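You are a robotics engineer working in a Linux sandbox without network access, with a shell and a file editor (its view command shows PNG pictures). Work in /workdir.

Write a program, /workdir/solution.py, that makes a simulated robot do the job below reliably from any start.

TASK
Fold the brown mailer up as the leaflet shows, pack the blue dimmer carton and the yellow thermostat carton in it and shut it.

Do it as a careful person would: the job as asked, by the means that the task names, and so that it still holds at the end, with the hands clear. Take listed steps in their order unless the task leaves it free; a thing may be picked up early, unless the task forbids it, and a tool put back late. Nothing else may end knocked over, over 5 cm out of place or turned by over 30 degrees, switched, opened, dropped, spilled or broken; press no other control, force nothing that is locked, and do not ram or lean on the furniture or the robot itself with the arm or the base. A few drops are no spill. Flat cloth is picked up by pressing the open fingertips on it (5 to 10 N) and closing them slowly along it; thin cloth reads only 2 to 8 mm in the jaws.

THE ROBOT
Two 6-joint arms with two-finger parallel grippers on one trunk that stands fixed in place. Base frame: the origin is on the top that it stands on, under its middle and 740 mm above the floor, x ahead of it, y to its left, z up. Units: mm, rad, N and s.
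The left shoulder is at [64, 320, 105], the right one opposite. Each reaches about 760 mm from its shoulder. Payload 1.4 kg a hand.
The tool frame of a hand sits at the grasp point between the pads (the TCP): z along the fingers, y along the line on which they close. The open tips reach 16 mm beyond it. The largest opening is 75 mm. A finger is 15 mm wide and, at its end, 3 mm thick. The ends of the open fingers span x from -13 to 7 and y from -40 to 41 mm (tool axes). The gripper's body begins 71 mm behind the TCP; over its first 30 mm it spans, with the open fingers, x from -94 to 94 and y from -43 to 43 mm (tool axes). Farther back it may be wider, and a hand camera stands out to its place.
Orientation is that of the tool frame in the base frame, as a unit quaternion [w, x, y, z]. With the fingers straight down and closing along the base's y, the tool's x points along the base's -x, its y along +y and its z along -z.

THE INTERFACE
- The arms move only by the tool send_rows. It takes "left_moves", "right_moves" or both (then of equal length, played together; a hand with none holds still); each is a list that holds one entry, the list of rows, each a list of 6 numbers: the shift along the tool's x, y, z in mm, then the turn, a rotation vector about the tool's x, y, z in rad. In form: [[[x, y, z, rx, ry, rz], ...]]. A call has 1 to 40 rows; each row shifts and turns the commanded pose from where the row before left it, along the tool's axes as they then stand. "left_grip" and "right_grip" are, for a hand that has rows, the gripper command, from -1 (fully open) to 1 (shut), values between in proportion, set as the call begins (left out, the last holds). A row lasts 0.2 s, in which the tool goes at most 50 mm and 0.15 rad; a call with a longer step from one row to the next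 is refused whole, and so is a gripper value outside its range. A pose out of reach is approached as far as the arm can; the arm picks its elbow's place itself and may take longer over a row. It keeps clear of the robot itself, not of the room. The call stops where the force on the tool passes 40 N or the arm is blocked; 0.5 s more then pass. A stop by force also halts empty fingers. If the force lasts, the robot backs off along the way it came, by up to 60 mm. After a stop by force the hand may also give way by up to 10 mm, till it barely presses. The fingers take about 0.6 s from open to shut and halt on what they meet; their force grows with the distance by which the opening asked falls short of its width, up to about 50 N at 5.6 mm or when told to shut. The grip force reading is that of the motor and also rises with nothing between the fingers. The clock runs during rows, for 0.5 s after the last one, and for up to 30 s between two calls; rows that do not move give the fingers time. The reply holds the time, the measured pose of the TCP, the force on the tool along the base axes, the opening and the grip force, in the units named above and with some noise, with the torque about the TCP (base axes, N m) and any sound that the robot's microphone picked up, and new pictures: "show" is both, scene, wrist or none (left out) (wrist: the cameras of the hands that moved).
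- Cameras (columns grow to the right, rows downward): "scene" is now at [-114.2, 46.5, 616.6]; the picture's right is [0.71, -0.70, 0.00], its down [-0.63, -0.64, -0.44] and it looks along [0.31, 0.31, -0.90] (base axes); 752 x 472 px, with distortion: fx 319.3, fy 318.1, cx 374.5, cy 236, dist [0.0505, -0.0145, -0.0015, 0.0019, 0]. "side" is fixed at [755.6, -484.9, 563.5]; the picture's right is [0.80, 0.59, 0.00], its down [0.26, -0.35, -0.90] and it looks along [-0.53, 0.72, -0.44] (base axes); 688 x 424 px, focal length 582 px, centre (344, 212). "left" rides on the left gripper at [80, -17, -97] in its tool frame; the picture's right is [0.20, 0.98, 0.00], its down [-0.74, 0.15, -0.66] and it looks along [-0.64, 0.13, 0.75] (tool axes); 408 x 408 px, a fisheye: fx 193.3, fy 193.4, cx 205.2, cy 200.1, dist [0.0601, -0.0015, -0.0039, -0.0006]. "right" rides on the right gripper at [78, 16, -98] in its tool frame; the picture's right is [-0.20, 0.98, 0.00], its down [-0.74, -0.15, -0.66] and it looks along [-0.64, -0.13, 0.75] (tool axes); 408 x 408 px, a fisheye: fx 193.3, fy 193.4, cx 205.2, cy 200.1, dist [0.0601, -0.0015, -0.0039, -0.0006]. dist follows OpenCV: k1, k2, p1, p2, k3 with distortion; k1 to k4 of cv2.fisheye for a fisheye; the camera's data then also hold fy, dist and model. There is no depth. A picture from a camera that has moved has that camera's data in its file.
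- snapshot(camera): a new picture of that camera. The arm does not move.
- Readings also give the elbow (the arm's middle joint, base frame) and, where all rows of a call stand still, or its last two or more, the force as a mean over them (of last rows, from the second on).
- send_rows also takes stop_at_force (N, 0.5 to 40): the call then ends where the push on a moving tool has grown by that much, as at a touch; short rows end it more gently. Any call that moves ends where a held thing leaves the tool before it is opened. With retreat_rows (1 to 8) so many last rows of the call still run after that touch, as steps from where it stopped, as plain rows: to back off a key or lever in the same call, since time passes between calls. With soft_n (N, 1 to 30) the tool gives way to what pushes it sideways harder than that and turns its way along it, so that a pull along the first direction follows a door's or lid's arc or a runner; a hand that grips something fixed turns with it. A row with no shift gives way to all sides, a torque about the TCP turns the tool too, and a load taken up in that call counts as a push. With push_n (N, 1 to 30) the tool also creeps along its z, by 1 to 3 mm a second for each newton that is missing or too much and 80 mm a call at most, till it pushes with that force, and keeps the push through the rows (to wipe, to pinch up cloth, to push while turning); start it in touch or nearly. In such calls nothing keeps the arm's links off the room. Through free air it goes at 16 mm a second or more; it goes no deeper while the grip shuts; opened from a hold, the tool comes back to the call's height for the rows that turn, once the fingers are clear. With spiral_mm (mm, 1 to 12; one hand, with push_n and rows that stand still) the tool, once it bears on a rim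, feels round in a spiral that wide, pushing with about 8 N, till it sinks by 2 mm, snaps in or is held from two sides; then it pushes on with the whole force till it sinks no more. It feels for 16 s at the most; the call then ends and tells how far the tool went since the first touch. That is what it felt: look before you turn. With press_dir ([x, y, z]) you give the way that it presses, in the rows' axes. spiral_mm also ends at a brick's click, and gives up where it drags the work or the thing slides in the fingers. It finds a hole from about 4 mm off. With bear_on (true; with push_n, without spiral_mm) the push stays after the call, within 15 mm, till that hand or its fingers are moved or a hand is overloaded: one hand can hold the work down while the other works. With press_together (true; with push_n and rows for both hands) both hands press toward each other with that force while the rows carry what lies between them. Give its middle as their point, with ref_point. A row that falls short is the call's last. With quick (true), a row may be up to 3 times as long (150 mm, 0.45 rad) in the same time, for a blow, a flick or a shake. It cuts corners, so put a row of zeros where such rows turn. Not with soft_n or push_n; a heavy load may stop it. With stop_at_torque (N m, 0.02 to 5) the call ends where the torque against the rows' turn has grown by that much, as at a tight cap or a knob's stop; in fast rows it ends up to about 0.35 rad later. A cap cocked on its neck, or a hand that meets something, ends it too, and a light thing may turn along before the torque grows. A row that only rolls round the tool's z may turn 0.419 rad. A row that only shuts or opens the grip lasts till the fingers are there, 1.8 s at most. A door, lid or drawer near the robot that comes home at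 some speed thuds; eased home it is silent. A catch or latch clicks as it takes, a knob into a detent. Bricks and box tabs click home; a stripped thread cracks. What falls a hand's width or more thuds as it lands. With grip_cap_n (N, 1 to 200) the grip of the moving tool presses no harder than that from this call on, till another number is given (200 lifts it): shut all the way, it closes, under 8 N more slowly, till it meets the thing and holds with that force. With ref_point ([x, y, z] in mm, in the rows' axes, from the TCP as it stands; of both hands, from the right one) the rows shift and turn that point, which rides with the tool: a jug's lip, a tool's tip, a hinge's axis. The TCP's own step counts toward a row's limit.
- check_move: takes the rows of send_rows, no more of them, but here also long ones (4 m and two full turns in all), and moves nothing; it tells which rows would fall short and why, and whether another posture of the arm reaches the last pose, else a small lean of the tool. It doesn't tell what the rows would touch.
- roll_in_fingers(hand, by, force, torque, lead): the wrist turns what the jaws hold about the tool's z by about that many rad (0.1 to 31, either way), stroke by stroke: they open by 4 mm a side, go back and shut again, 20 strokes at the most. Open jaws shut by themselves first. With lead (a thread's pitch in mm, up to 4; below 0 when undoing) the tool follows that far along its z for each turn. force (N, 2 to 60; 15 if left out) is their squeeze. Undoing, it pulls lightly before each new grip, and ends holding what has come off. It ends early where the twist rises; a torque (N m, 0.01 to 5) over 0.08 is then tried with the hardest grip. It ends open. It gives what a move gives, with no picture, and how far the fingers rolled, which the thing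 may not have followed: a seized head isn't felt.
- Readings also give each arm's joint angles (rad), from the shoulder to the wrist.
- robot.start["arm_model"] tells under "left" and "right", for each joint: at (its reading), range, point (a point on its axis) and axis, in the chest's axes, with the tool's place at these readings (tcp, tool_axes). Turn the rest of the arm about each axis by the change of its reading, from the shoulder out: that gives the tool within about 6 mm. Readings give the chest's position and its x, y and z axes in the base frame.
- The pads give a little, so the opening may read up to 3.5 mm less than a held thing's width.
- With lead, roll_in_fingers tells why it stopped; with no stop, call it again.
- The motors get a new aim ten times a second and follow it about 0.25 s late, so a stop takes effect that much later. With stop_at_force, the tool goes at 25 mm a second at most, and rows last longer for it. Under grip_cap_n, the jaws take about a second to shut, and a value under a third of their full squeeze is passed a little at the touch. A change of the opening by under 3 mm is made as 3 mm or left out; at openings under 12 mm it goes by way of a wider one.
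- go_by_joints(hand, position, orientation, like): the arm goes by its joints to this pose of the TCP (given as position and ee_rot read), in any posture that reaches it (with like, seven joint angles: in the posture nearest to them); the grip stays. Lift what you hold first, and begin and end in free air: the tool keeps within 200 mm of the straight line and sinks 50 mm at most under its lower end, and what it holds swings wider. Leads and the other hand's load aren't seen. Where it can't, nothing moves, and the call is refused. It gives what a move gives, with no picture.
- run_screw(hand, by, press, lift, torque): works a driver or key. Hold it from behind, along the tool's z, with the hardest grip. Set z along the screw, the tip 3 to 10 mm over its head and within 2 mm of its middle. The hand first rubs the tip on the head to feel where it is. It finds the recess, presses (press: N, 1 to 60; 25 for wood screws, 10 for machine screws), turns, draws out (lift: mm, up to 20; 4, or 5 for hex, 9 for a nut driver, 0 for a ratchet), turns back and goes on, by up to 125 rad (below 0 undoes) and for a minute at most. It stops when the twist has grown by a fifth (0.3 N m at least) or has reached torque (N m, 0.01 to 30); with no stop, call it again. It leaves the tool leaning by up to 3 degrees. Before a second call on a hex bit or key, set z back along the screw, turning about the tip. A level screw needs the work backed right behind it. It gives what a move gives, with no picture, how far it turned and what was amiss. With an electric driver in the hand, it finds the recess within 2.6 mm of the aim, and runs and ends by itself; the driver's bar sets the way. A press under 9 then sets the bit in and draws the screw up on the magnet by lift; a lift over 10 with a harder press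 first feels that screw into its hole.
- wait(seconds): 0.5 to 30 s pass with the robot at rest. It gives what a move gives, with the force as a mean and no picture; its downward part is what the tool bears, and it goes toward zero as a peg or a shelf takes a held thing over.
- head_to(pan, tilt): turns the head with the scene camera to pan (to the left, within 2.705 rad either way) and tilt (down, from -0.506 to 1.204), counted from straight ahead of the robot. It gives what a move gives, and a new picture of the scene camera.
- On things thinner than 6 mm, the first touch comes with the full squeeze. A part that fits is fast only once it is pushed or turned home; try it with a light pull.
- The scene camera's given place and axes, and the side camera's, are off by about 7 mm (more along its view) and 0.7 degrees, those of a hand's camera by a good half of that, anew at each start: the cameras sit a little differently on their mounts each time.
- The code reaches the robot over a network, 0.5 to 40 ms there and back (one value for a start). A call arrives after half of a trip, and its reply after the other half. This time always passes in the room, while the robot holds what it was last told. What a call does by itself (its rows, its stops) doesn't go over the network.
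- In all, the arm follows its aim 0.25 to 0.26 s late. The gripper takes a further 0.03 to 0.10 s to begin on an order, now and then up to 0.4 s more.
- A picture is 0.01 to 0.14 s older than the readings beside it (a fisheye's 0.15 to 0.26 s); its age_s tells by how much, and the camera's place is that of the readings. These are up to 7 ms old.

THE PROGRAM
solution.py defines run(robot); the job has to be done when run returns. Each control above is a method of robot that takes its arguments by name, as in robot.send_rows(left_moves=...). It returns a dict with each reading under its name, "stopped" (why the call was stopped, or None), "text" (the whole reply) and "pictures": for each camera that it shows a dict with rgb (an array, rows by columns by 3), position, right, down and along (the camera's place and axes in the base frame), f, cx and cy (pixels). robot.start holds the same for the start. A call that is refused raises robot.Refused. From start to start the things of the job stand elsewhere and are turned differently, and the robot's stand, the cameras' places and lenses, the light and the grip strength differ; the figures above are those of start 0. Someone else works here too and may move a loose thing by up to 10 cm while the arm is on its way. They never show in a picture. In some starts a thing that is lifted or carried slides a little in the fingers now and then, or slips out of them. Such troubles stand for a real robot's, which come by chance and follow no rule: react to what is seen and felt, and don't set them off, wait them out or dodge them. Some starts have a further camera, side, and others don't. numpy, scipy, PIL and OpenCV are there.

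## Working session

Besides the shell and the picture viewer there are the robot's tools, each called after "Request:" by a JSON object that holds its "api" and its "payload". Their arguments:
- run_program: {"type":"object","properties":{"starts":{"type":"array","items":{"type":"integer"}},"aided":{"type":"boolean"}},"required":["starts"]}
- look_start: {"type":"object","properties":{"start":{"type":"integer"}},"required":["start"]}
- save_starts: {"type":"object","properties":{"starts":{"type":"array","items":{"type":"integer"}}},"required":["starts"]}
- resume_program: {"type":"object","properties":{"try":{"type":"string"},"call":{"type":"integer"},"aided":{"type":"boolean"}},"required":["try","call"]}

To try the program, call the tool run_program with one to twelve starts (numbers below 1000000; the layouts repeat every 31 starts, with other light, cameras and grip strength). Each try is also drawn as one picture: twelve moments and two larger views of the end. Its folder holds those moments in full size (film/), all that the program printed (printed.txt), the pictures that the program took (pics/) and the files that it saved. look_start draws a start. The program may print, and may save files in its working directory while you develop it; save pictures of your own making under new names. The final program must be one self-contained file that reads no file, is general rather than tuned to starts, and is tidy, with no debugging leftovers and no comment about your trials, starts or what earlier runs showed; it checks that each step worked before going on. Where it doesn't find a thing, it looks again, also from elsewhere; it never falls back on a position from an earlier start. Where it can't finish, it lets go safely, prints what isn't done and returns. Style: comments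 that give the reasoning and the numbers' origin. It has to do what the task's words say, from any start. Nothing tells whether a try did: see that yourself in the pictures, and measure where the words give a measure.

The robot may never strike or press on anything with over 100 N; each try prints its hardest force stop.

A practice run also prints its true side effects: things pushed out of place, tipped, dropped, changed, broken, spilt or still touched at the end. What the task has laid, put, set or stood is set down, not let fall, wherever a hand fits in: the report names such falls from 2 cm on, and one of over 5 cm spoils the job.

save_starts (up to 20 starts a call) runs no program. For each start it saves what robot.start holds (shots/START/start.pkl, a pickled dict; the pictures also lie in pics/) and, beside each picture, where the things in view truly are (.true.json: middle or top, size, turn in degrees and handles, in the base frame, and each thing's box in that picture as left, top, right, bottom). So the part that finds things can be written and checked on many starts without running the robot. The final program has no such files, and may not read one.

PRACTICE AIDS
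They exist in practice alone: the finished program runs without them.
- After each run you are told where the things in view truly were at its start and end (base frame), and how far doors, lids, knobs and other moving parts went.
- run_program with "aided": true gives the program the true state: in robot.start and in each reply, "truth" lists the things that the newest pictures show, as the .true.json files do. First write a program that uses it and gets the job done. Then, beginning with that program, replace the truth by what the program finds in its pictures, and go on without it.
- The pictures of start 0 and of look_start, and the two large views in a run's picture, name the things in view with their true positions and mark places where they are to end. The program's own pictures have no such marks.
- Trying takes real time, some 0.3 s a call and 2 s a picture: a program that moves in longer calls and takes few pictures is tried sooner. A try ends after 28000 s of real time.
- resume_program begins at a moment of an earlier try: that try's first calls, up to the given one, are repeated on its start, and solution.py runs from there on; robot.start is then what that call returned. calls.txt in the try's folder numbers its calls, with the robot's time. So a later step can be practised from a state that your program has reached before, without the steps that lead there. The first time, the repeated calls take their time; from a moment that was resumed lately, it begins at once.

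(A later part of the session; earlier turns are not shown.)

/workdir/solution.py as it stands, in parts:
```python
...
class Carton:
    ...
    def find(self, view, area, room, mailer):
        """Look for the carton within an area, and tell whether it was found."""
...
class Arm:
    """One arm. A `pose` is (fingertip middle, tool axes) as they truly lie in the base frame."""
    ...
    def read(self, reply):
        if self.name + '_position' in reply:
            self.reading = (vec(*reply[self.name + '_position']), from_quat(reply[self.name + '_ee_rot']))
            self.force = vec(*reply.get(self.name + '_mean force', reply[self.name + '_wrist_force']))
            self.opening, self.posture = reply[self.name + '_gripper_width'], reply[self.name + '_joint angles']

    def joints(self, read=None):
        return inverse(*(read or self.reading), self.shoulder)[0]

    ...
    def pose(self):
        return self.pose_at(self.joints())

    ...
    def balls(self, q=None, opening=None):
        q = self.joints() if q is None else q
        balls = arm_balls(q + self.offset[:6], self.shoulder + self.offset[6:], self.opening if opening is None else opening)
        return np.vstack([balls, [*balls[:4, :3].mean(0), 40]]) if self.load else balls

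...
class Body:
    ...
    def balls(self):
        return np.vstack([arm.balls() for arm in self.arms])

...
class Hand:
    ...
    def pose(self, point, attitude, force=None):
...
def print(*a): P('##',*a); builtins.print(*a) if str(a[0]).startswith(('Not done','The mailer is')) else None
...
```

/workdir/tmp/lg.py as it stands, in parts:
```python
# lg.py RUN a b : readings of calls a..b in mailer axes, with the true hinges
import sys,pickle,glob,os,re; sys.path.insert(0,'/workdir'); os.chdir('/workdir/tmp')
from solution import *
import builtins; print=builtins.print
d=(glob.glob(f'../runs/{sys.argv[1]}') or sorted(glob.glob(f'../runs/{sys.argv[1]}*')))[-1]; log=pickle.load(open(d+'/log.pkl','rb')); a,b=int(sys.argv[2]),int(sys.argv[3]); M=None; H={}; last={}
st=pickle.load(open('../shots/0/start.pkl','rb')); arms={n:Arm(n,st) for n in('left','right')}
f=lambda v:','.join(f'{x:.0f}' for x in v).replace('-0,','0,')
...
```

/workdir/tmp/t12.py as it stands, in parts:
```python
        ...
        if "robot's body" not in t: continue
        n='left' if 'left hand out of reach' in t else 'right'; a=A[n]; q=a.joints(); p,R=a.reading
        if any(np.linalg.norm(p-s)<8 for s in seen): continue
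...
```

View /workdir/runs/095_start109/film.png

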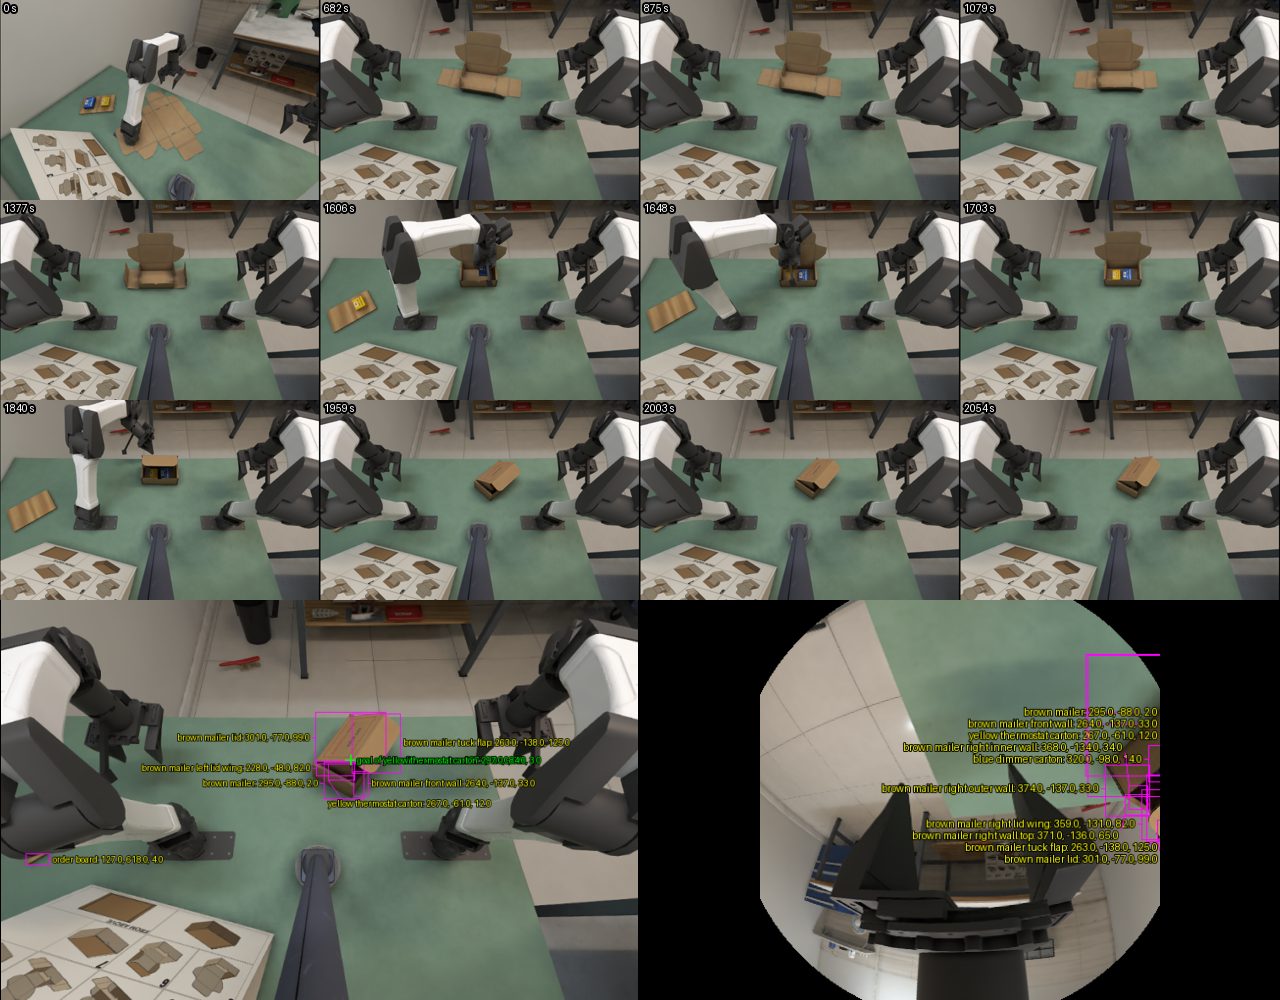

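```bash
cd /workdir; F='^[0-9]* t[0-9]* [a-z]* *|  *$'; cat > tmp/t14.py <<'E'
# blocked arms: joints, lowest balls, nearest obstacles
import sys,pickle,glob,os,re; sys.path.insert(0,'/workdir'); os.chdir('/workdir/tmp')
from solution import *
import builtins; print=builtins.print
np.set_printoptions(precision=0)
st=pickle.load(open('../shots/0/start.pkl','rb')); A={n:Arm(n,st) for n in('left','right')}
for d in sorted(glob.glob(f'../runs/{sys.argv[1]}')):
    if not os.path.exists(d+'/log.pkl'): continue
    try: L=pickle.load(open(d+'/log.pkl','rb'))
    except Exception: continue
    for e in L[1:]:
        for a in A.values(): a.read(e['reply'])
        s=e['reply'].get('stopped') or ''
        if 'blocked' not in s and 'limit' not in s: continue
        a=A['left' if 'left hand' in s else 'right']; a.command,a.offset,_=e['cmd'][a.name]; q=a.joints(); B=a.balls()
        print(d[8:],e['n'],e['tag'][:14],a.name[0],s[s.find(':'):][:52],'q',(q*57.3).round(),'tip',a.pose()[0],'elbow',e['reply'].get(a.name+'_elbow'),'fore',B[24,:3],B[31,:3],B[32,:3],'behind',B[-1,:3])
E
python3 tmp/t14.py '09[1-5]*' | cut -c1-260; python3 tmp/lg.py 095_start109 258 268 | grep -v "$F"; python3 tmp/lg.py 095_start115 26 32 | grep -v "$F";
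```

```text
091_start14 355 roll the right r : the force on the tool passed its limit at 40 N (th q [ -4.   3. 144.  22. -52.   6.] tip [ 280. -169.    5.] elbow [92.1, -301.9, 368.9] fore [ 283. -313.  197.] [ 150. -305.  402.] [ 353. -317.  133.] behind [  76. -300.  40
091_start14 375 roll the right r : the force on the tool passed its limit at 40 N (th q [  1.   2. 145.  15. -51.  14.] tip [ 286. -151.    5.] elbow [89.9, -299.9, 368.8] fore [ 280. -296.  195.] [ 149. -298.  402.] [ 356. -294.  139.] behind [  74. -300.  40
091_start14 404 roll the right r : the force on the tool passed its limit at 40 N (th q [ -0.  16. 128.  33. -53.  -5.] tip [ 311. -160.    5.] elbow [151.2, -299.9, 358.9] fore [ 352. -300.  197.] [ 208. -300.  395.] [ 411. -299.  124.] behind [ 133. -300.  3
091_start14 433 roll the right r : the force on the tool passed its limit at 40 N (th q [-11.   8. 138.  33. -53.  -7.] tip [ 289. -203.    4.] elbow [116.0, -311.1, 366.1] fore [ 308. -347.  198.] [ 173. -320.  401.] [ 364. -358.  123.] behind [ 100. -306.  4
091_start2 378 crease the rig l : the force on the tool passed its limit at 40 N (th q [-48.   4. 127.  23.  -0. -50.] tip [267.  25.   6.] elbow [85.0, 271.9, 368.0] fore [240. 113. 249.] [115. 246. 412.] [298.  52. 206.] behind [ 65. 300. 397.]
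091_start2 503 roll the right r : the force on the tool passed its limit at 40 N (th q [ 47.   4. 111.  55.  14.  46.] tip [272. -91.  61.] elbow [86.0, -272.0, 367.9] fore [251. -88. 321.] [  99. -249.  425.] [299. -37. 257.] behind [  54. -297.  390.]
091_start2 532 roll the right r : the force on the tool passed its limit at 40 N (th q [ -3.  12. 134.  24. -52.  10.] tip [ 313. -165.    5.] elbow [135.0, -303.1, 362.9] fore [ 317. -309.  196.] [ 181. -303.  399.] [ 387. -313.  133.] behind [ 106. -299.  40
091_start2 561 roll the right r : the force on the tool passed its limit at 40 N (th q [ -1.  18. 125.  37. -52.  -3.] tip [ 313. -164.    5.] elbow [161.9, -302.0, 355.9] fore [ 353. -303.  198.] [ 206. -300.  394.] [ 411. -304.  124.] behind [ 131. -298.  39
091_start2 590 roll the right r : the force on the tool passed its limit at 40 N (th q [  1.  -5. 154.   7. -48.  28.] tip [ 268. -149.    6.] elbow [58.0, -300.1, 368.2] fore [ 232. -296.  192.] [ 105. -296.  402.] [ 314. -295.  147.] behind [  31. -297.  410
091_start23 359 roll the left  l : the force on the tool passed its limit at 40 N (th q [ -8.  18. 126.  18.  50. -15.] tip [349. 113.   7.] elbow [159.0, 286.0, 357.0] fore [357. 259. 196.] [214. 279. 394.] [433. 249. 141.] behind [139. 289. 394.]
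091_start23 388 roll the left  l : the force on the tool passed its limit at 40 N (th q [ -5.  15. 129.  27.  51.  -3.] tip [317. 135.   6.] elbow [147.0, 292.2, 360.1] fore [345. 275. 199.] [202. 288. 397.] [413. 270. 134.] behind [127. 294. 398.]
091_start34 224 crease the lef r : the force on the tool passed its limit at 40 N (th q [ 24.  -3. 133.  23. -13.  30.] tip [ 321. -125.    8.] elbow [65.9, -297.1, 369.2] fore [ 287. -203.  251.] [ 116. -277.  411.] [ 362. -170.  206.] behind [  49. -306.  39
091_start34 467 roll the left  l : the force on the tool passed its limit at 40 N (th q [ -1.  31. 105.  55.  52.  13.] tip [342. 155.   5.] elbow [215.8, 296.8, 331.1] fore [414. 285. 198.] [245. 290. 375.] [462. 284. 117.] behind [171. 292. 366.]
091_start34 487 roll the left  l : the force on the tool passed its limit at 40 N (th q [ -1.  31. 105.  54.  52.  13.] tip [343. 154.   4.] elbow [217.1, 296.0, 330.7] fore [415. 284. 198.] [245. 289. 375.] [463. 282. 117.] behind [171. 291. 365.]
091_start35 320 roll the left  l : the force on the tool passed its limit at 40 N (th q [ -1.  25. 114.  37.  52.   4.] tip [365. 151.   6.] elbow [191.0, 297.0, 344.1] fore [408. 289. 199.] [247. 292. 384.] [467. 288. 126.] behind [173. 294. 379.]
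091_start35 389 roll the left  l : the force on the tool passed its limit at 40 N (th q [ -2.  29. 107.  48.  52.  15.] tip [362. 155.   6.] elbow [209.0, 295.2, 335.0] fore [433. 285. 200.] [264. 290. 377.] [481. 284. 119.] behind [189. 292. 368.]
091_start38 324 roll the left  l : the force on the tool passed its limit at 40 N (th q [  2.  12. 134.  23.  50.  -6.] tip [324. 170.   7.] elbow [133.1, 303.1, 364.0] fore [325. 315. 197.] [185. 308. 399.] [396. 318. 136.] behind [110. 304. 401.]
091_start38 344 roll the left  l : the force on the tool passed its limit at 40 N (th q [ -3.  15. 129.  21.  49. -10.] tip [340. 145.   7.] elbow [147.9, 294.7, 360.0] fore [343. 289. 197.] [200. 296. 396.] [417. 286. 140.] behind [125. 299. 397.]
091_start38 373 roll the left  l : the force on the tool passed its limit at 40 N (th q [  1.  16. 127.  35.  50.   7.] tip [315. 168.   7.] elbow [154.2, 300.9, 359.1] fore [352. 308. 200.] [205. 305. 395.] [412. 309. 127.] behind [130. 303. 395.]
091_start38 402 roll the left  l : the force on the tool passed its limit at 40 N (th q [ 10.  12. 132.  34.  50.   7.] tip [312. 206.   6.] elbow [136.0, 313.1, 363.1] fore [327. 350. 199.] [187. 325. 399.] [385. 361. 126.] behind [113. 311. 400.]
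091_start38 431 roll the left  l : the force on the tool passed its limit at 40 N (th q [  5.  14. 129.  39.  50.  13.] tip [299. 189.   6.] elbow [145.0, 306.9, 361.1] fore [341. 328. 200.] [196. 315. 397.] [394. 333. 123.] behind [122. 308. 398.]
091_start39 320 roll the left  l : the force on the tool passed its limit at 40 N (th q [  1.  12. 134.  28.  50.  -7.] tip [292. 165.   2.] elbow [136.2, 301.3, 363.2] fore [295. 306. 195.] [161. 303. 401.] [366. 308. 134.] behind [ 86. 301. 406.]
091_start39 340 roll the left  l : the force on the tool passed its limit at 40 N (th q [ -1.  13. 133.  27.  51.  -9.] tip [296. 151.   5.] elbow [139.0, 297.9, 362.1] fore [298. 295. 196.] [163. 298. 401.] [371. 294. 137.] behind [ 88. 299. 405.]
091_start39 412 roll the left  l : the force on the tool passed its limit at 40 N (th q [  0.  22. 119.  44.  52.   8.] tip [311. 165.   5.] elbow [180.1, 301.1, 348.9] fore [353. 303. 199.] [201. 302. 391.] [411. 304. 125.] behind [127. 301. 390.]
091_start39 441 roll the left  l : the force on the tool passed its limit at 40 N (th q [  7.  19. 124.  40.  51.   4.] tip [314. 198.   4.] elbow [163.8, 313.0, 355.0] fore [330. 340. 198.] [186. 321. 396.] [391. 348. 127.] behind [112. 311. 396.]
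091_start42 327 roll the right r : the force on the tool passed its limit at 40 N (th q [ -1.   8. 140.  24. -53.   6.] tip [ 279. -158.    5.] elbow [116.0, -300.9, 367.0] fore [ 281. -303.  195.] [ 150. -301.  402.] [ 354. -303.  135.] behind [  75. -300.  4
091_start42 356 roll the right r : the force on the tool passed its limit at 40 N (th q [ -1.  21. 122.  40. -53.  -9.] tip [ 313. -164.    4.] elbow [172.0, -301.1, 351.9] fore [ 353. -303.  198.] [ 204. -301.  392.] [ 412. -303.  125.] behind [ 129. -301.  3
091_start46 153 fold the left  r : the force on the tool passed its limit at 40 N (th q [  6.   2. 127.  32. -24.  -9.] tip [ 348. -205.   12.] elbow [89.1, -296.9, 369.0] fore [ 327. -276.  257.] [ 137. -294.  411.] [ 403. -268.  203.] behind [  65. -301.  39
091_start46 452 roll the left  l : the force on the tool passed its limit at 40 N (th q [-30.  -2. 152. -10.  35. -49.] tip [252.  41.   8.] elbow [71.2, 293.1, 369.1] fore [229. 208. 185.] [125. 268. 399.] [308. 162. 163.] behind [ 61. 305. 408.]
091_start46 472 roll the left  l : the force on the tool passed its limit at 40 N (th q [-28.   1. 150. -10.  37. -46.] tip [264.  43.   8.] elbow [81.0, 288.9, 369.0] fore [242. 208. 185.] [136. 265. 399.] [322. 166. 162.] behind [ 70. 300. 408.]
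091_start46 501 roll the left  l : the force on the tool passed its limit at 40 N (th q [-32. -16. 165. -15.  28. -58.] tip [227.  64.   8.] elbow [15.9, 327.0, 358.9] fore [174. 236. 178.] [ 68. 301. 389.] [254. 188. 166.] behind [  5. 340. 398.]
091_start46 548 roll the left  l : the force on the tool passed its limit at 40 N (th q [-25. -21. 167. -10.  33. -53.] tip [223.  88.   6.] elbow [-6.0, 330.8, 352.0] fore [169. 254. 180.] [ 48. 310. 385.] [253. 215. 163.] behind [-20. 341. 390.]
091_start46 577 roll the left  l : the force on the tool passed its limit at 40 N (th q [-45. -18. 169. -23.  11. -75.] tip [222.  39.   8.] elbow [16.0, 344.1, 356.1] fore [147. 222. 172.] [ 62. 307. 386.] [213. 156. 170.] behind [ 10. 360. 395.]
091_start56 338 roll the right r : the force on the tool passed its limit at 40 N (th q [ -4.   4. 142.  23. -51.   3.] tip [ 280. -172.    5.] elbow [100.0, -303.1, 367.9] fore [ 287. -316.  197.] [ 156. -306.  403.] [ 355. -321.  132.] behind [  81. -301.  4
091_start56 356 roll the right r : the force on the tool passed its limit at 40 N (th q [  1.   3. 144.  17. -50.  10.] tip [ 281. -153.    6.] elbow [96.1, -299.1, 368.9] fore [ 282. -297.  196.] [ 152. -298.  403.] [ 355. -297.  137.] behind [  77. -299.  41
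091_start56 427 roll the right r : the force on the tool passed its limit at 40 N (th q [ -0.  13. 131.  33. -51.  -6.] tip [ 297. -164.    6.] elbow [140.0, -301.1, 362.0] fore [ 336. -303.  199.] [ 194. -301.  399.] [ 395. -304.  126.] behind [ 119. -300.  4
091_start56 454 roll the right r : the force on the tool passed its limit at 40 N (th q [ 10.   2. 147.   5. -47.  23.] tip [ 279. -114.    6.] elbow [87.9, -295.1, 369.0] fore [ 267. -264.  192.] [ 144. -285.  403.] [ 348. -250.  148.] behind [  70. -298.  41
093_start42 258 crease the lef l : the force on the tool passed its limit at 40 N (th q [-47.  15.  98.  68. -11. -46.] tip [265.  79.  62.] elbow [118.0, 236.2, 360.8] fore [283.  54. 321.] [130. 219. 417.] [323.  12. 247.] behind [ 85. 267. 379.]
094_start77 191 fold the left  l : the arm was blocked (forearm on something outside) q [-76. -57. 156.  37. -25. -74.] tip [157. 101.  72.] elbow [10.1, 496.2, 248.0] fore [ 78. 252. 270.] [ 18. 486. 308.] [101. 162. 255.] behind [  5. 538. 255.]
094_start77 208 fold the left  l : the arm was blocked (forearm on something outside) q [-74. -56. 156.  35. -23. -73.] tip [161.  99.  70.] elbow [3.1, 490.9, 252.1] fore [ 81. 249. 267.] [ 12. 480. 312.] [108. 160. 253.] behind [ -3. 533. 261.]
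094_start77 234 fold the left  l : the arm was blocked; the commanded pose is now the q [-54. -52. 159.  27.  -8. -70.] tip [196. 100.  59.] elbow [-51.0, 451.1, 268.9] fore [105. 247. 254.] [-34. 435. 327.] [160. 172. 243.] behind [-70. 484. 283.]
094_start77 238 fold the left  l : the arm was blocked (upper arm on something outsid q [-54. -52. 156.  35.  -9. -70.] tip [187. 116.  57.] elbow [-51.2, 451.0, 268.9] fore [105. 247. 267.] [-37. 438. 327.] [160. 173. 247.] behind [-71. 485. 280.]
094_start77 252 fold the left  l : the arm was blocked; the commanded pose is now the q [-57. -52. 159.  27. -11. -71.] tip [193.  99.  59.] elbow [-42.9, 456.9, 267.0] fore [101. 246. 254.] [-28. 442. 325.] [153. 168. 243.] behind [-61. 492. 281.]
094_start77 256 fold the left  l : the arm was blocked (upper arm on something outsid q [-56. -52. 155.  36. -12. -73.] tip [187. 118.  57.] elbow [-43.7, 457.0, 267.9] fore [102. 246. 269.] [-31. 444. 327.] [153. 170. 248.] behind [-63. 492. 279.]
094_start84 30  r : the force on the tool passed its limit at 40 N (th q [50. 38. 78. 69.  4. 33.] tip [286.  -1.   4.] elbow [179.0, -160.0, 312.0] fore [321.  28. 260.] [ 179. -139.  369.] [357.  71. 184.] behind [ 135. -190.  335.]
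094_start84 115 raise the back r : the arm was blocked (forearm on something outside) q [ 33. -31. 158.  13. -24.  61.] tip [205. -71.  57.] elbow [-38.1, -362.0, 331.1] fore [ 140. -236.  235.] [ -25. -341.  382.] [ 219. -186.  222.] behind [ -86. -380.  361.
094_start84 119 raise the back r : the arm was blocked; the commanded pose is now the q [ 29. -33. 156.  24. -26.  59.] tip [192. -91.  52.] elbow [-47.1, -360.0, 327.0] fore [ 143. -243.  246.] [ -36. -342.  380.] [ 223. -199.  221.] behind [ -98. -376.  355.
095_start109 264 fold the right r : the arm was blocked (forearm on something outside) q [ 53. -68. 158.  42.  19.  59.] tip [ 209. -167.   57.] elbow [-77.9, -478.0, 202.0] fore [  88. -283.  257.] [ -61. -478.  255.] [ 145. -209.  245.] behind [ -88. -513.  
095_start109 268 fold the right r : the arm was blocked (forearm on something outside) q [ 53. -69. 158.  43.  19.  59.] tip [ 207. -169.   57.] elbow [-75.1, -481.1, 202.3] fore [  88. -284.  258.] [ -59. -479.  254.] [ 144. -209.  245.] behind [ -86. -514.  
095_start109 363 fold the right r : the arm was blocked (forearm on something outside) q [ 54. -67. 158.  42.  20.  59.] tip [ 210. -170.   52.] elbow [-72.8, -480.0, 206.9] fore [  90. -280.  256.] [ -55. -477.  260.] [ 145. -205.  242.] behind [ -83. -514.  
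095_start109 367 fold the right r : the arm was blocked (forearm on something outside) q [ 55. -66. 155.  50.  25.  65.] tip [ 206. -191.   54.] elbow [-68.1, -480.7, 212.1] fore [  90. -280.  269.] [ -52. -479.  265.] [ 143. -205.  245.] behind [ -77. -515.  
095_start115 30  r : the force on the tool passed its limit at 40 N (th q [50. 39. 77. 68.  5. 32.] tip [292.   4.   4.] elbow [179.0, -159.2, 312.0] fore [320.  31. 262.] [ 178. -138.  368.] [357.  75. 187.] behind [ 136. -189.  333.]
095_start115 117 raise the back r : the arm was blocked (forearm on something outside) q [ 35. -30. 159.   7. -22.  64.] tip [209. -61.  56.] elbow [-30.0, -362.9, 335.0] fore [ 139. -233.  228.] [ -15. -341.  384.] [ 216. -179.  220.] behind [ -75. -383.  367
095_start115 121 raise the back r : the arm was blocked (forearm on something outside) q [ 32. -31. 157.  19. -24.  61.] tip [192. -82.  44.] elbow [-36.8, -360.8, 331.9] fore [ 143. -237.  237.] [ -23. -342.  383.] [ 220. -188.  214.] behind [ -84. -380.  362
258 t641 head | M=285,-4,-101 rfe=-10 fw=68 rbe=-32 bw=81 lfe=84 lbe=85 tf=-1 llw=-1  
259 t650  | r 171,-42,67 e-1,-2,2 F0,1,1 w0 |   
260 t654  | l -41,-13,90 e-3,-5,1 F-2,-1,-2 w0 |   
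262 t657  | l -29,-10,13 e-1,-2,1 F0,1,4 w0 |   
263 t661  | l -32,-13,3 e47,44,47 F-1,-1,20 w0 | fw=69  
264 t662  | l -25,-6,10 e56,50,54 F1,2,1 w0 | r 173,-47,57 e53,56,31 F-2,0,-1 w0 | M=285,-5,-100  stopped in row 3 (right hand): the arm was blocked
265 t663 go_b | l -26,-8,9 e-2,-1,-1 F1,-1,0 w0 | r 173,-47,57 e0,0,-0 F0,0,-0 w0 |   
267 t666  | r 173,-47,57 e0,0,-0 F0,0,-0 w20 |   
268 t666  | r 175,-49,57 e-21,31,-47 F0,1,0 w20 |   stopped in row 2 (right hand): the arm was blocked
26 t58  | l 56,262,49 e0,-3,0 F-2,-2,-1 w0 | r 195,28,51 e0,0,2 F0,1,1 w0 | M=154,117,-105  
28 t61  | l 56,265,16 e1,0,4 F0,1,3 w0 | r 194,28,15 e0,0,3 F-1,0,3 w0 |   
29 t63  | l 56,265,3 e1,0,9 F0,2,6 w0 | r 194,28,1 e0,0,7 F0,1,7 w0 |   
30 t70  | l 10,273,2 e26,10,7 F-1,-5,-0 w0 | r 269,-37,4 e38,-155,29 F1,-5,-2 w0 | M=78,171,-30  stopped in row 34 (right hand): the force on the t
31 t71 go_b | l 9,273,2 e-1,-1,-0 F0,-1,-0 w0 | r 269,-38,4 e0,0,0 F0,-7,0 w0 |   
```

```bash
cd /workdir; cut -c1-170 runs/095_start115/out.txt | grep -v "^   [0-9]* t[0-9]* seen\|^survey\|^[0-9]*       " | head -90
```

```text
wall 06:03:48
   plan raise the back wall: here inf -> [210.  75. -16.] 1.41 cpu9
  !! call 30 : stopped in row 34 (right hand): the force on the tool passed its limit at 40 N (the readings are from after the stop); the commanded pose is now the measur
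## stopped in row 34 (right hand): the force on the tool passed its limit at 40 N (the readings are from after the stop); the commanded pose is now the measured one
41 t88 seen [ 78. 172.] -30 d0.000 s0.86 e[1. 2.] 0.0 
   plan raise the back wall: here 1.60 cpu21
== 83 t164 raise the back wall #1
  !! call 117 raise the back wall: stopped in row 5 (right hand): the arm was blocked (forearm on something outside); the commanded pose is now the measured one
## stopped in row 5 (right hand): the arm was blocked (forearm on something outside); the commanded pose is now the measured one
  !! call 121 raise the back wall: stopped in row 4 (right hand): the arm was blocked (forearm on something outside); the commanded pose is now the measured one
129 t272 seen [203.  80.] -17 d0.001 s1.00 e[-1.1 -0.5] -0.3 f31 b102(88) l-3(19) t7(-1) be+-20(-14) w+-14(0) fe-11 be--21(-14)
   plan raise the front wall: here 0.92 -> [210.  95. -16.] 0.60 cpu29
== 138 t303 raise the front wall #1
## the left hand has no way to [230. 400. 110.]
160 t357 seen [214.  88.] -15 d0.002 s0.70 e[-0.8 -0.7] 0.1 f91 b89(70) l-5(22) t9(1) fe+-37 be+-15 w+-12(0) fe-10(-40) be--15(-10)
   plan fold the right ears in: here inf -> [ 340.  140. -120.] 0.92 cpu42
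169 t389 seen [342. 137.] -119 d0.005 s0.88 e[ 1.9 -3.4] 0.6 f86 b89 l6(20) t9(-0) fe+-4(-39) be+-12 fe--38 be--12 w--7(1)
178 t415 seen [344. 137.] -120 d0.007 s0.87 e[ 1.2 -3. ] 0.2 f84 b85 l11(20) t8(-0) fe+-2(-39) be+-10 fe--38 be--11
187 t441 seen [344. 137.] -120 d0.006 s0.88 e[ 0.6 -2. ] 0.0 f81 b80 l21 fe+-2(-39) be+-6 fe--39 be--9
196 t466 seen [343. 136.] -120 d0.007 s0.88 e[-0.2 -2.6] -0.3 f80 b79 l22 fe+-1(-39) be+-7 fe--38 be--9
205 t492 seen [342. 136.] -120 d0.006 s0.88 e[-0.1 -1.8] -0.5 f79 b78 l23 fe+-0(-38) be+-7 fe--37 be--9
== 205 t492 fold the right ears in #1
241 t559 seen [352. 141.] -114 d0.002 s0.82 e[-0.  -3.2] -0.4 f80 b65 l22 fe+79(-40) be+63 w+9(15) fe--37 be--7
   plan fold the left ears in: here inf -> [ 355.  160. -100.] 1.50 cpu99
250 t589 seen [357. 157.] -100 d0.008 s0.87 e[-0.2 -2.9] -0.0 f80 b69 l17 fe+79 be+62 w+15 fe--32 be--10
== 250 t589 fold the left ears in #1
281 t654 seen [361. 152.] -103 d0.008 s0.85 e[ 0.6 -3. ] -0.3 f81 b73 l18 fe+80 be+64 w+13 fe-88 be-78
   plan crease the right side wall: here 1.27 -> [310. 160. -90.] 0.71 cpu111
290 t676 seen [312. 160.] -91 d0.001 s0.89 e[ 0.4 -2.2] -0.6 f80 b73 l17 fe+-37 be+63 w+11 fe-89 be-78
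== 290 t676 crease the right side wall #1
333 t769 seen [309. 153.] -92 d0.002 s0.87 e[-1.  -2.6] -1.5 f82 b47(40) l34(42) fe+-34 be+50 o+24 t+46(64) i+38 w+16 fe-83 be-76
   plan crease the left side wall: here 1.05 -> [295.  60. -90.] 0.45 cpu125
342 t793 seen [295.  65.] -91 d0.001 s0.85 e[ 0.7 -0.6] -0.6 f81 b41 l40 fe+-33 be+48 o+18 t+52(64) i+36(26) w+12 fe-85 be-78
== 342 t793 crease the left side wall #1
379 t878 seen [294.  66.] -90 d0.001 s0.84 e[ 0.2 -1.1] -0.4 f81 b40 l41 fe+-35 be+49 o+18 t+54(64) i+34(25) w+12 fe-85 be-69 o-24 t-42(65) i-34(8)
   plan right the long walls: here 0.86 -> [295.  80. -80.] 0.58 cpu139
388 t900 seen [297.  79.] -81 d0.001 s0.82 e[-0.4 -1.3] -0.6 f80 b40 l43 fe+-35 be+50 o+16 t+63 i+28 w+10 fe-89(83) be-69 o-24 t-40(65) i-35(8)
== 388 t900 right the long walls #1
402 t942 seen [299.  79.] -81 d0.001 s0.84 e[ 0.6 -1.3] 0.2 f89 b60 l37 fe+-36 be+50 o+15 t+69(63) i+21(25) w+11 fe-87(82) be-69 o-16 t-39(65) i-36(8)
   plan right the long walls: here 0.57 cpu150
== 402 t942 right the long walls #2
## the right hand has no way to [ 300. -330.  110.]
418 t984 seen [301.  77.] -82 d0.001 s0.74 e[ 1.9 -1.7] 0.0 f88 b65(60) l31 fe+-37 be+53(48) o+13 t+77(63) i+16(25) w+11 fe-87(82) be-67 o-10 t-43 i-36(8)
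   plan roll the right side wall over: here 0.67 cpu158
== 418 t984 roll the right side wall over #1
## the inner wall does not go down
447 t1046 seen [303.  82.] -81 d0.001 s0.82 e[ 0.6 -2.3] 0.6 f90 b53 l36 fe+-54 be+56 o+53 t+52(60) i+53(24) w+12 fe-88 be-68 o-13 t-40(64) i-36(8)
   plan roll the right side wall over: here 0.58 cpu166
== 447 t1046 roll the right side wall over #2
## the inner wall does not go down
476 t1109 seen [316.  89.] -81 d0.002 s0.81 e[ 0.7 -2.2] 0.2 f90 b54 l35 fe+-53 be+48 o+54 t+52(56) i+53(19) w+10 fe-88 be-67 o-13 t-41(64) i-36(8)
   plan roll the right side wall over: here 0.89 -> [340.  80. -90.] 0.53 cpu173
485 t1132 seen [339.  82.] -90 d0.005 s0.78 e[ 0.9 -1.4] 0.1 f87 b52 l36 fe+-52 be+47 o+52 t+50(56) i+51(19) w+13 fe-88 be-69 o-13 t-43(64) i-33(8)
== 485 t1132 roll the right side wall over #3
## the inner wall does not go down
514 t1194 seen [343.  89.] -90 d0.003 s0.78 e[ 1.2 -1.7] 0.2 f90 b55 l37 fe+-54 be+53 o+52 t+47(59) i+47(25) w+13 fe-90 be-68 o-14 t-45(64) i-31(8)
   plan roll the right side wall over: here 0.66 cpu187
== 514 t1194 roll the right side wall over #4
## the inner wall does not go down
543 t1257 seen [348.  92.] -89 d0.004 s0.77 e[ 0.2 -2.4] -0.3 f91 b54 l39 fe+-55 be+54 o+53 t+49(58) i+44(26) w+12 fe-89 be-68 o-14 t-40(64) i-36(8)
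   plan roll the right side wall over: here 1.02 -> [295.  60. -70.] 0.62 cpu195
552 t1282 seen [299.  60.] -70 d0.002 s0.83 e[ 0.7 -2.7] 0.4 f88 b53 l38 fe+-56 be+55(62) o+54 t+63(58) i+64(26) w+14 fe-84 be-67 o-15 t-39(64) i-36(8)
== 552 t1282 roll the right side wall over #5
## the inner wall does not go down
581 t1342 seen [302.  70.] -68 d0.004 s0.83 e[ 0.7 -2.4] 0.2 f90 b51 l41 fe+-56 be+55 o+55(51) t+65 i+64(18) w+13 fe-80(87) be-68 o-16 t-38(64) i-35(8)
## could not roll the right side wall over
## Not done: roll the right side wall over; roll the left side wall over; pack the blue dimmer carton; pack the yellow thermostat carton; fold the wings and the tuck; low
calls 581 t 1342.0 cpu 207 06:32:10
```

View /workdir/runs/095_start115/film.png

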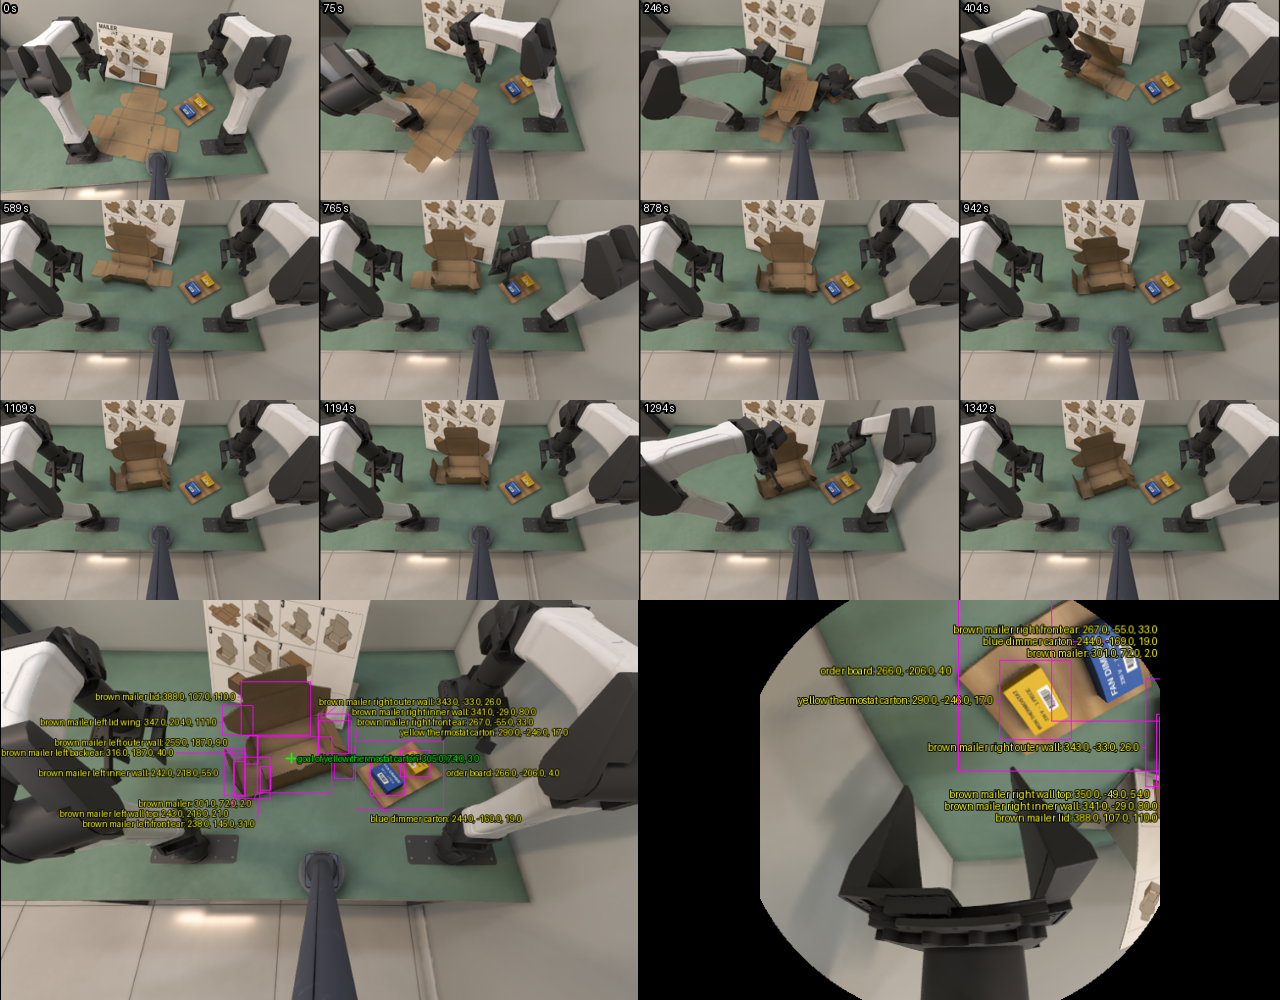

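```bash
cd /workdir; ls src dev tmp | head -120; wc -l src/*.py; cat b.sh
```

```text
dev:
arm.py
cal0.py
cam.py
coll.py
common.py
e1.py
e2.py
fit0.py
full.py
h0.py
h1.py
harness.py
kin.py
mkres.py
sheet.py
x1.py
x10.py
x11.py
x2.py
x3.py
x3b.py
x4.py
x5.py
x6.py
x7.py
x8.py
x9.py

src:
a_geom.py
b2_model.py
b3_see.py
b4_room.py
b_flat.py
c_arm.py
d_cal.py
e_drag.py
f_fold.py
g_side.py
h_pack.py
i_lid.py
j_job.py

tmp:
D.pkl
a.png
b.png
cal.pkl
cal1.py
cal2.py
cal3.py
col.py
cr.py
d1.txt
d2.txt
data.py
dbg.py
dry
dry.py
e1.py
e2.py
e3.py
ed.py
feas.py
fing.py
fing2.py
fitc.py
g.py
g2.py
g3.py
g4.py
g5.py
gap.py
geo.py
gf.py
grid.py
hand.py
i_lid_fork.py
kfit.py
lb.py
lg.py
lg2.sh
log.pkl
m0.png
m1.png
o1.txt
o2.txt
out.txt
pr.py
q.py
r1.py
r2.py
reach.py
reh.py
rep.py
res.py
s.png
s1.png
solution_088.py
src_084
src_088
src_091
src_094
src_095
src_ctx10
src_ctx4
state103.pkl
state105.pkl
state106.pkl
state110.pkl
state112.pkl
state115.pkl
state118.pkl
state120.pkl
state124.pkl
state127.pkl
state130.pkl
state132.pkl
state140.pkl
   255 src/a_geom.py
   104 src/b2_model.py
   190 src/b3_see.py
   123 src/b4_room.py
   119 src/b_flat.py
   307 src/c_arm.py
    80 src/d_cal.py
    66 src/e_drag.py
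   313 src/f_fold.py
   204 src/g_side.py
    53 src/h_pack.py
   148 src/i_lid.py
   407 src/j_job.py
  2369 total
#!/bin/bash
# b.sh [extra python line] : dev build of the whole job
cd /workdir; cat src/*.py dev/harness.py dev/full.py > solution.py
for a in "$@"; do if [ -f "$a" ]; then cat "$a" >> solution.py; else echo "$a" >> solution.py; fi; done; python3 -m py_compile solution.py
```

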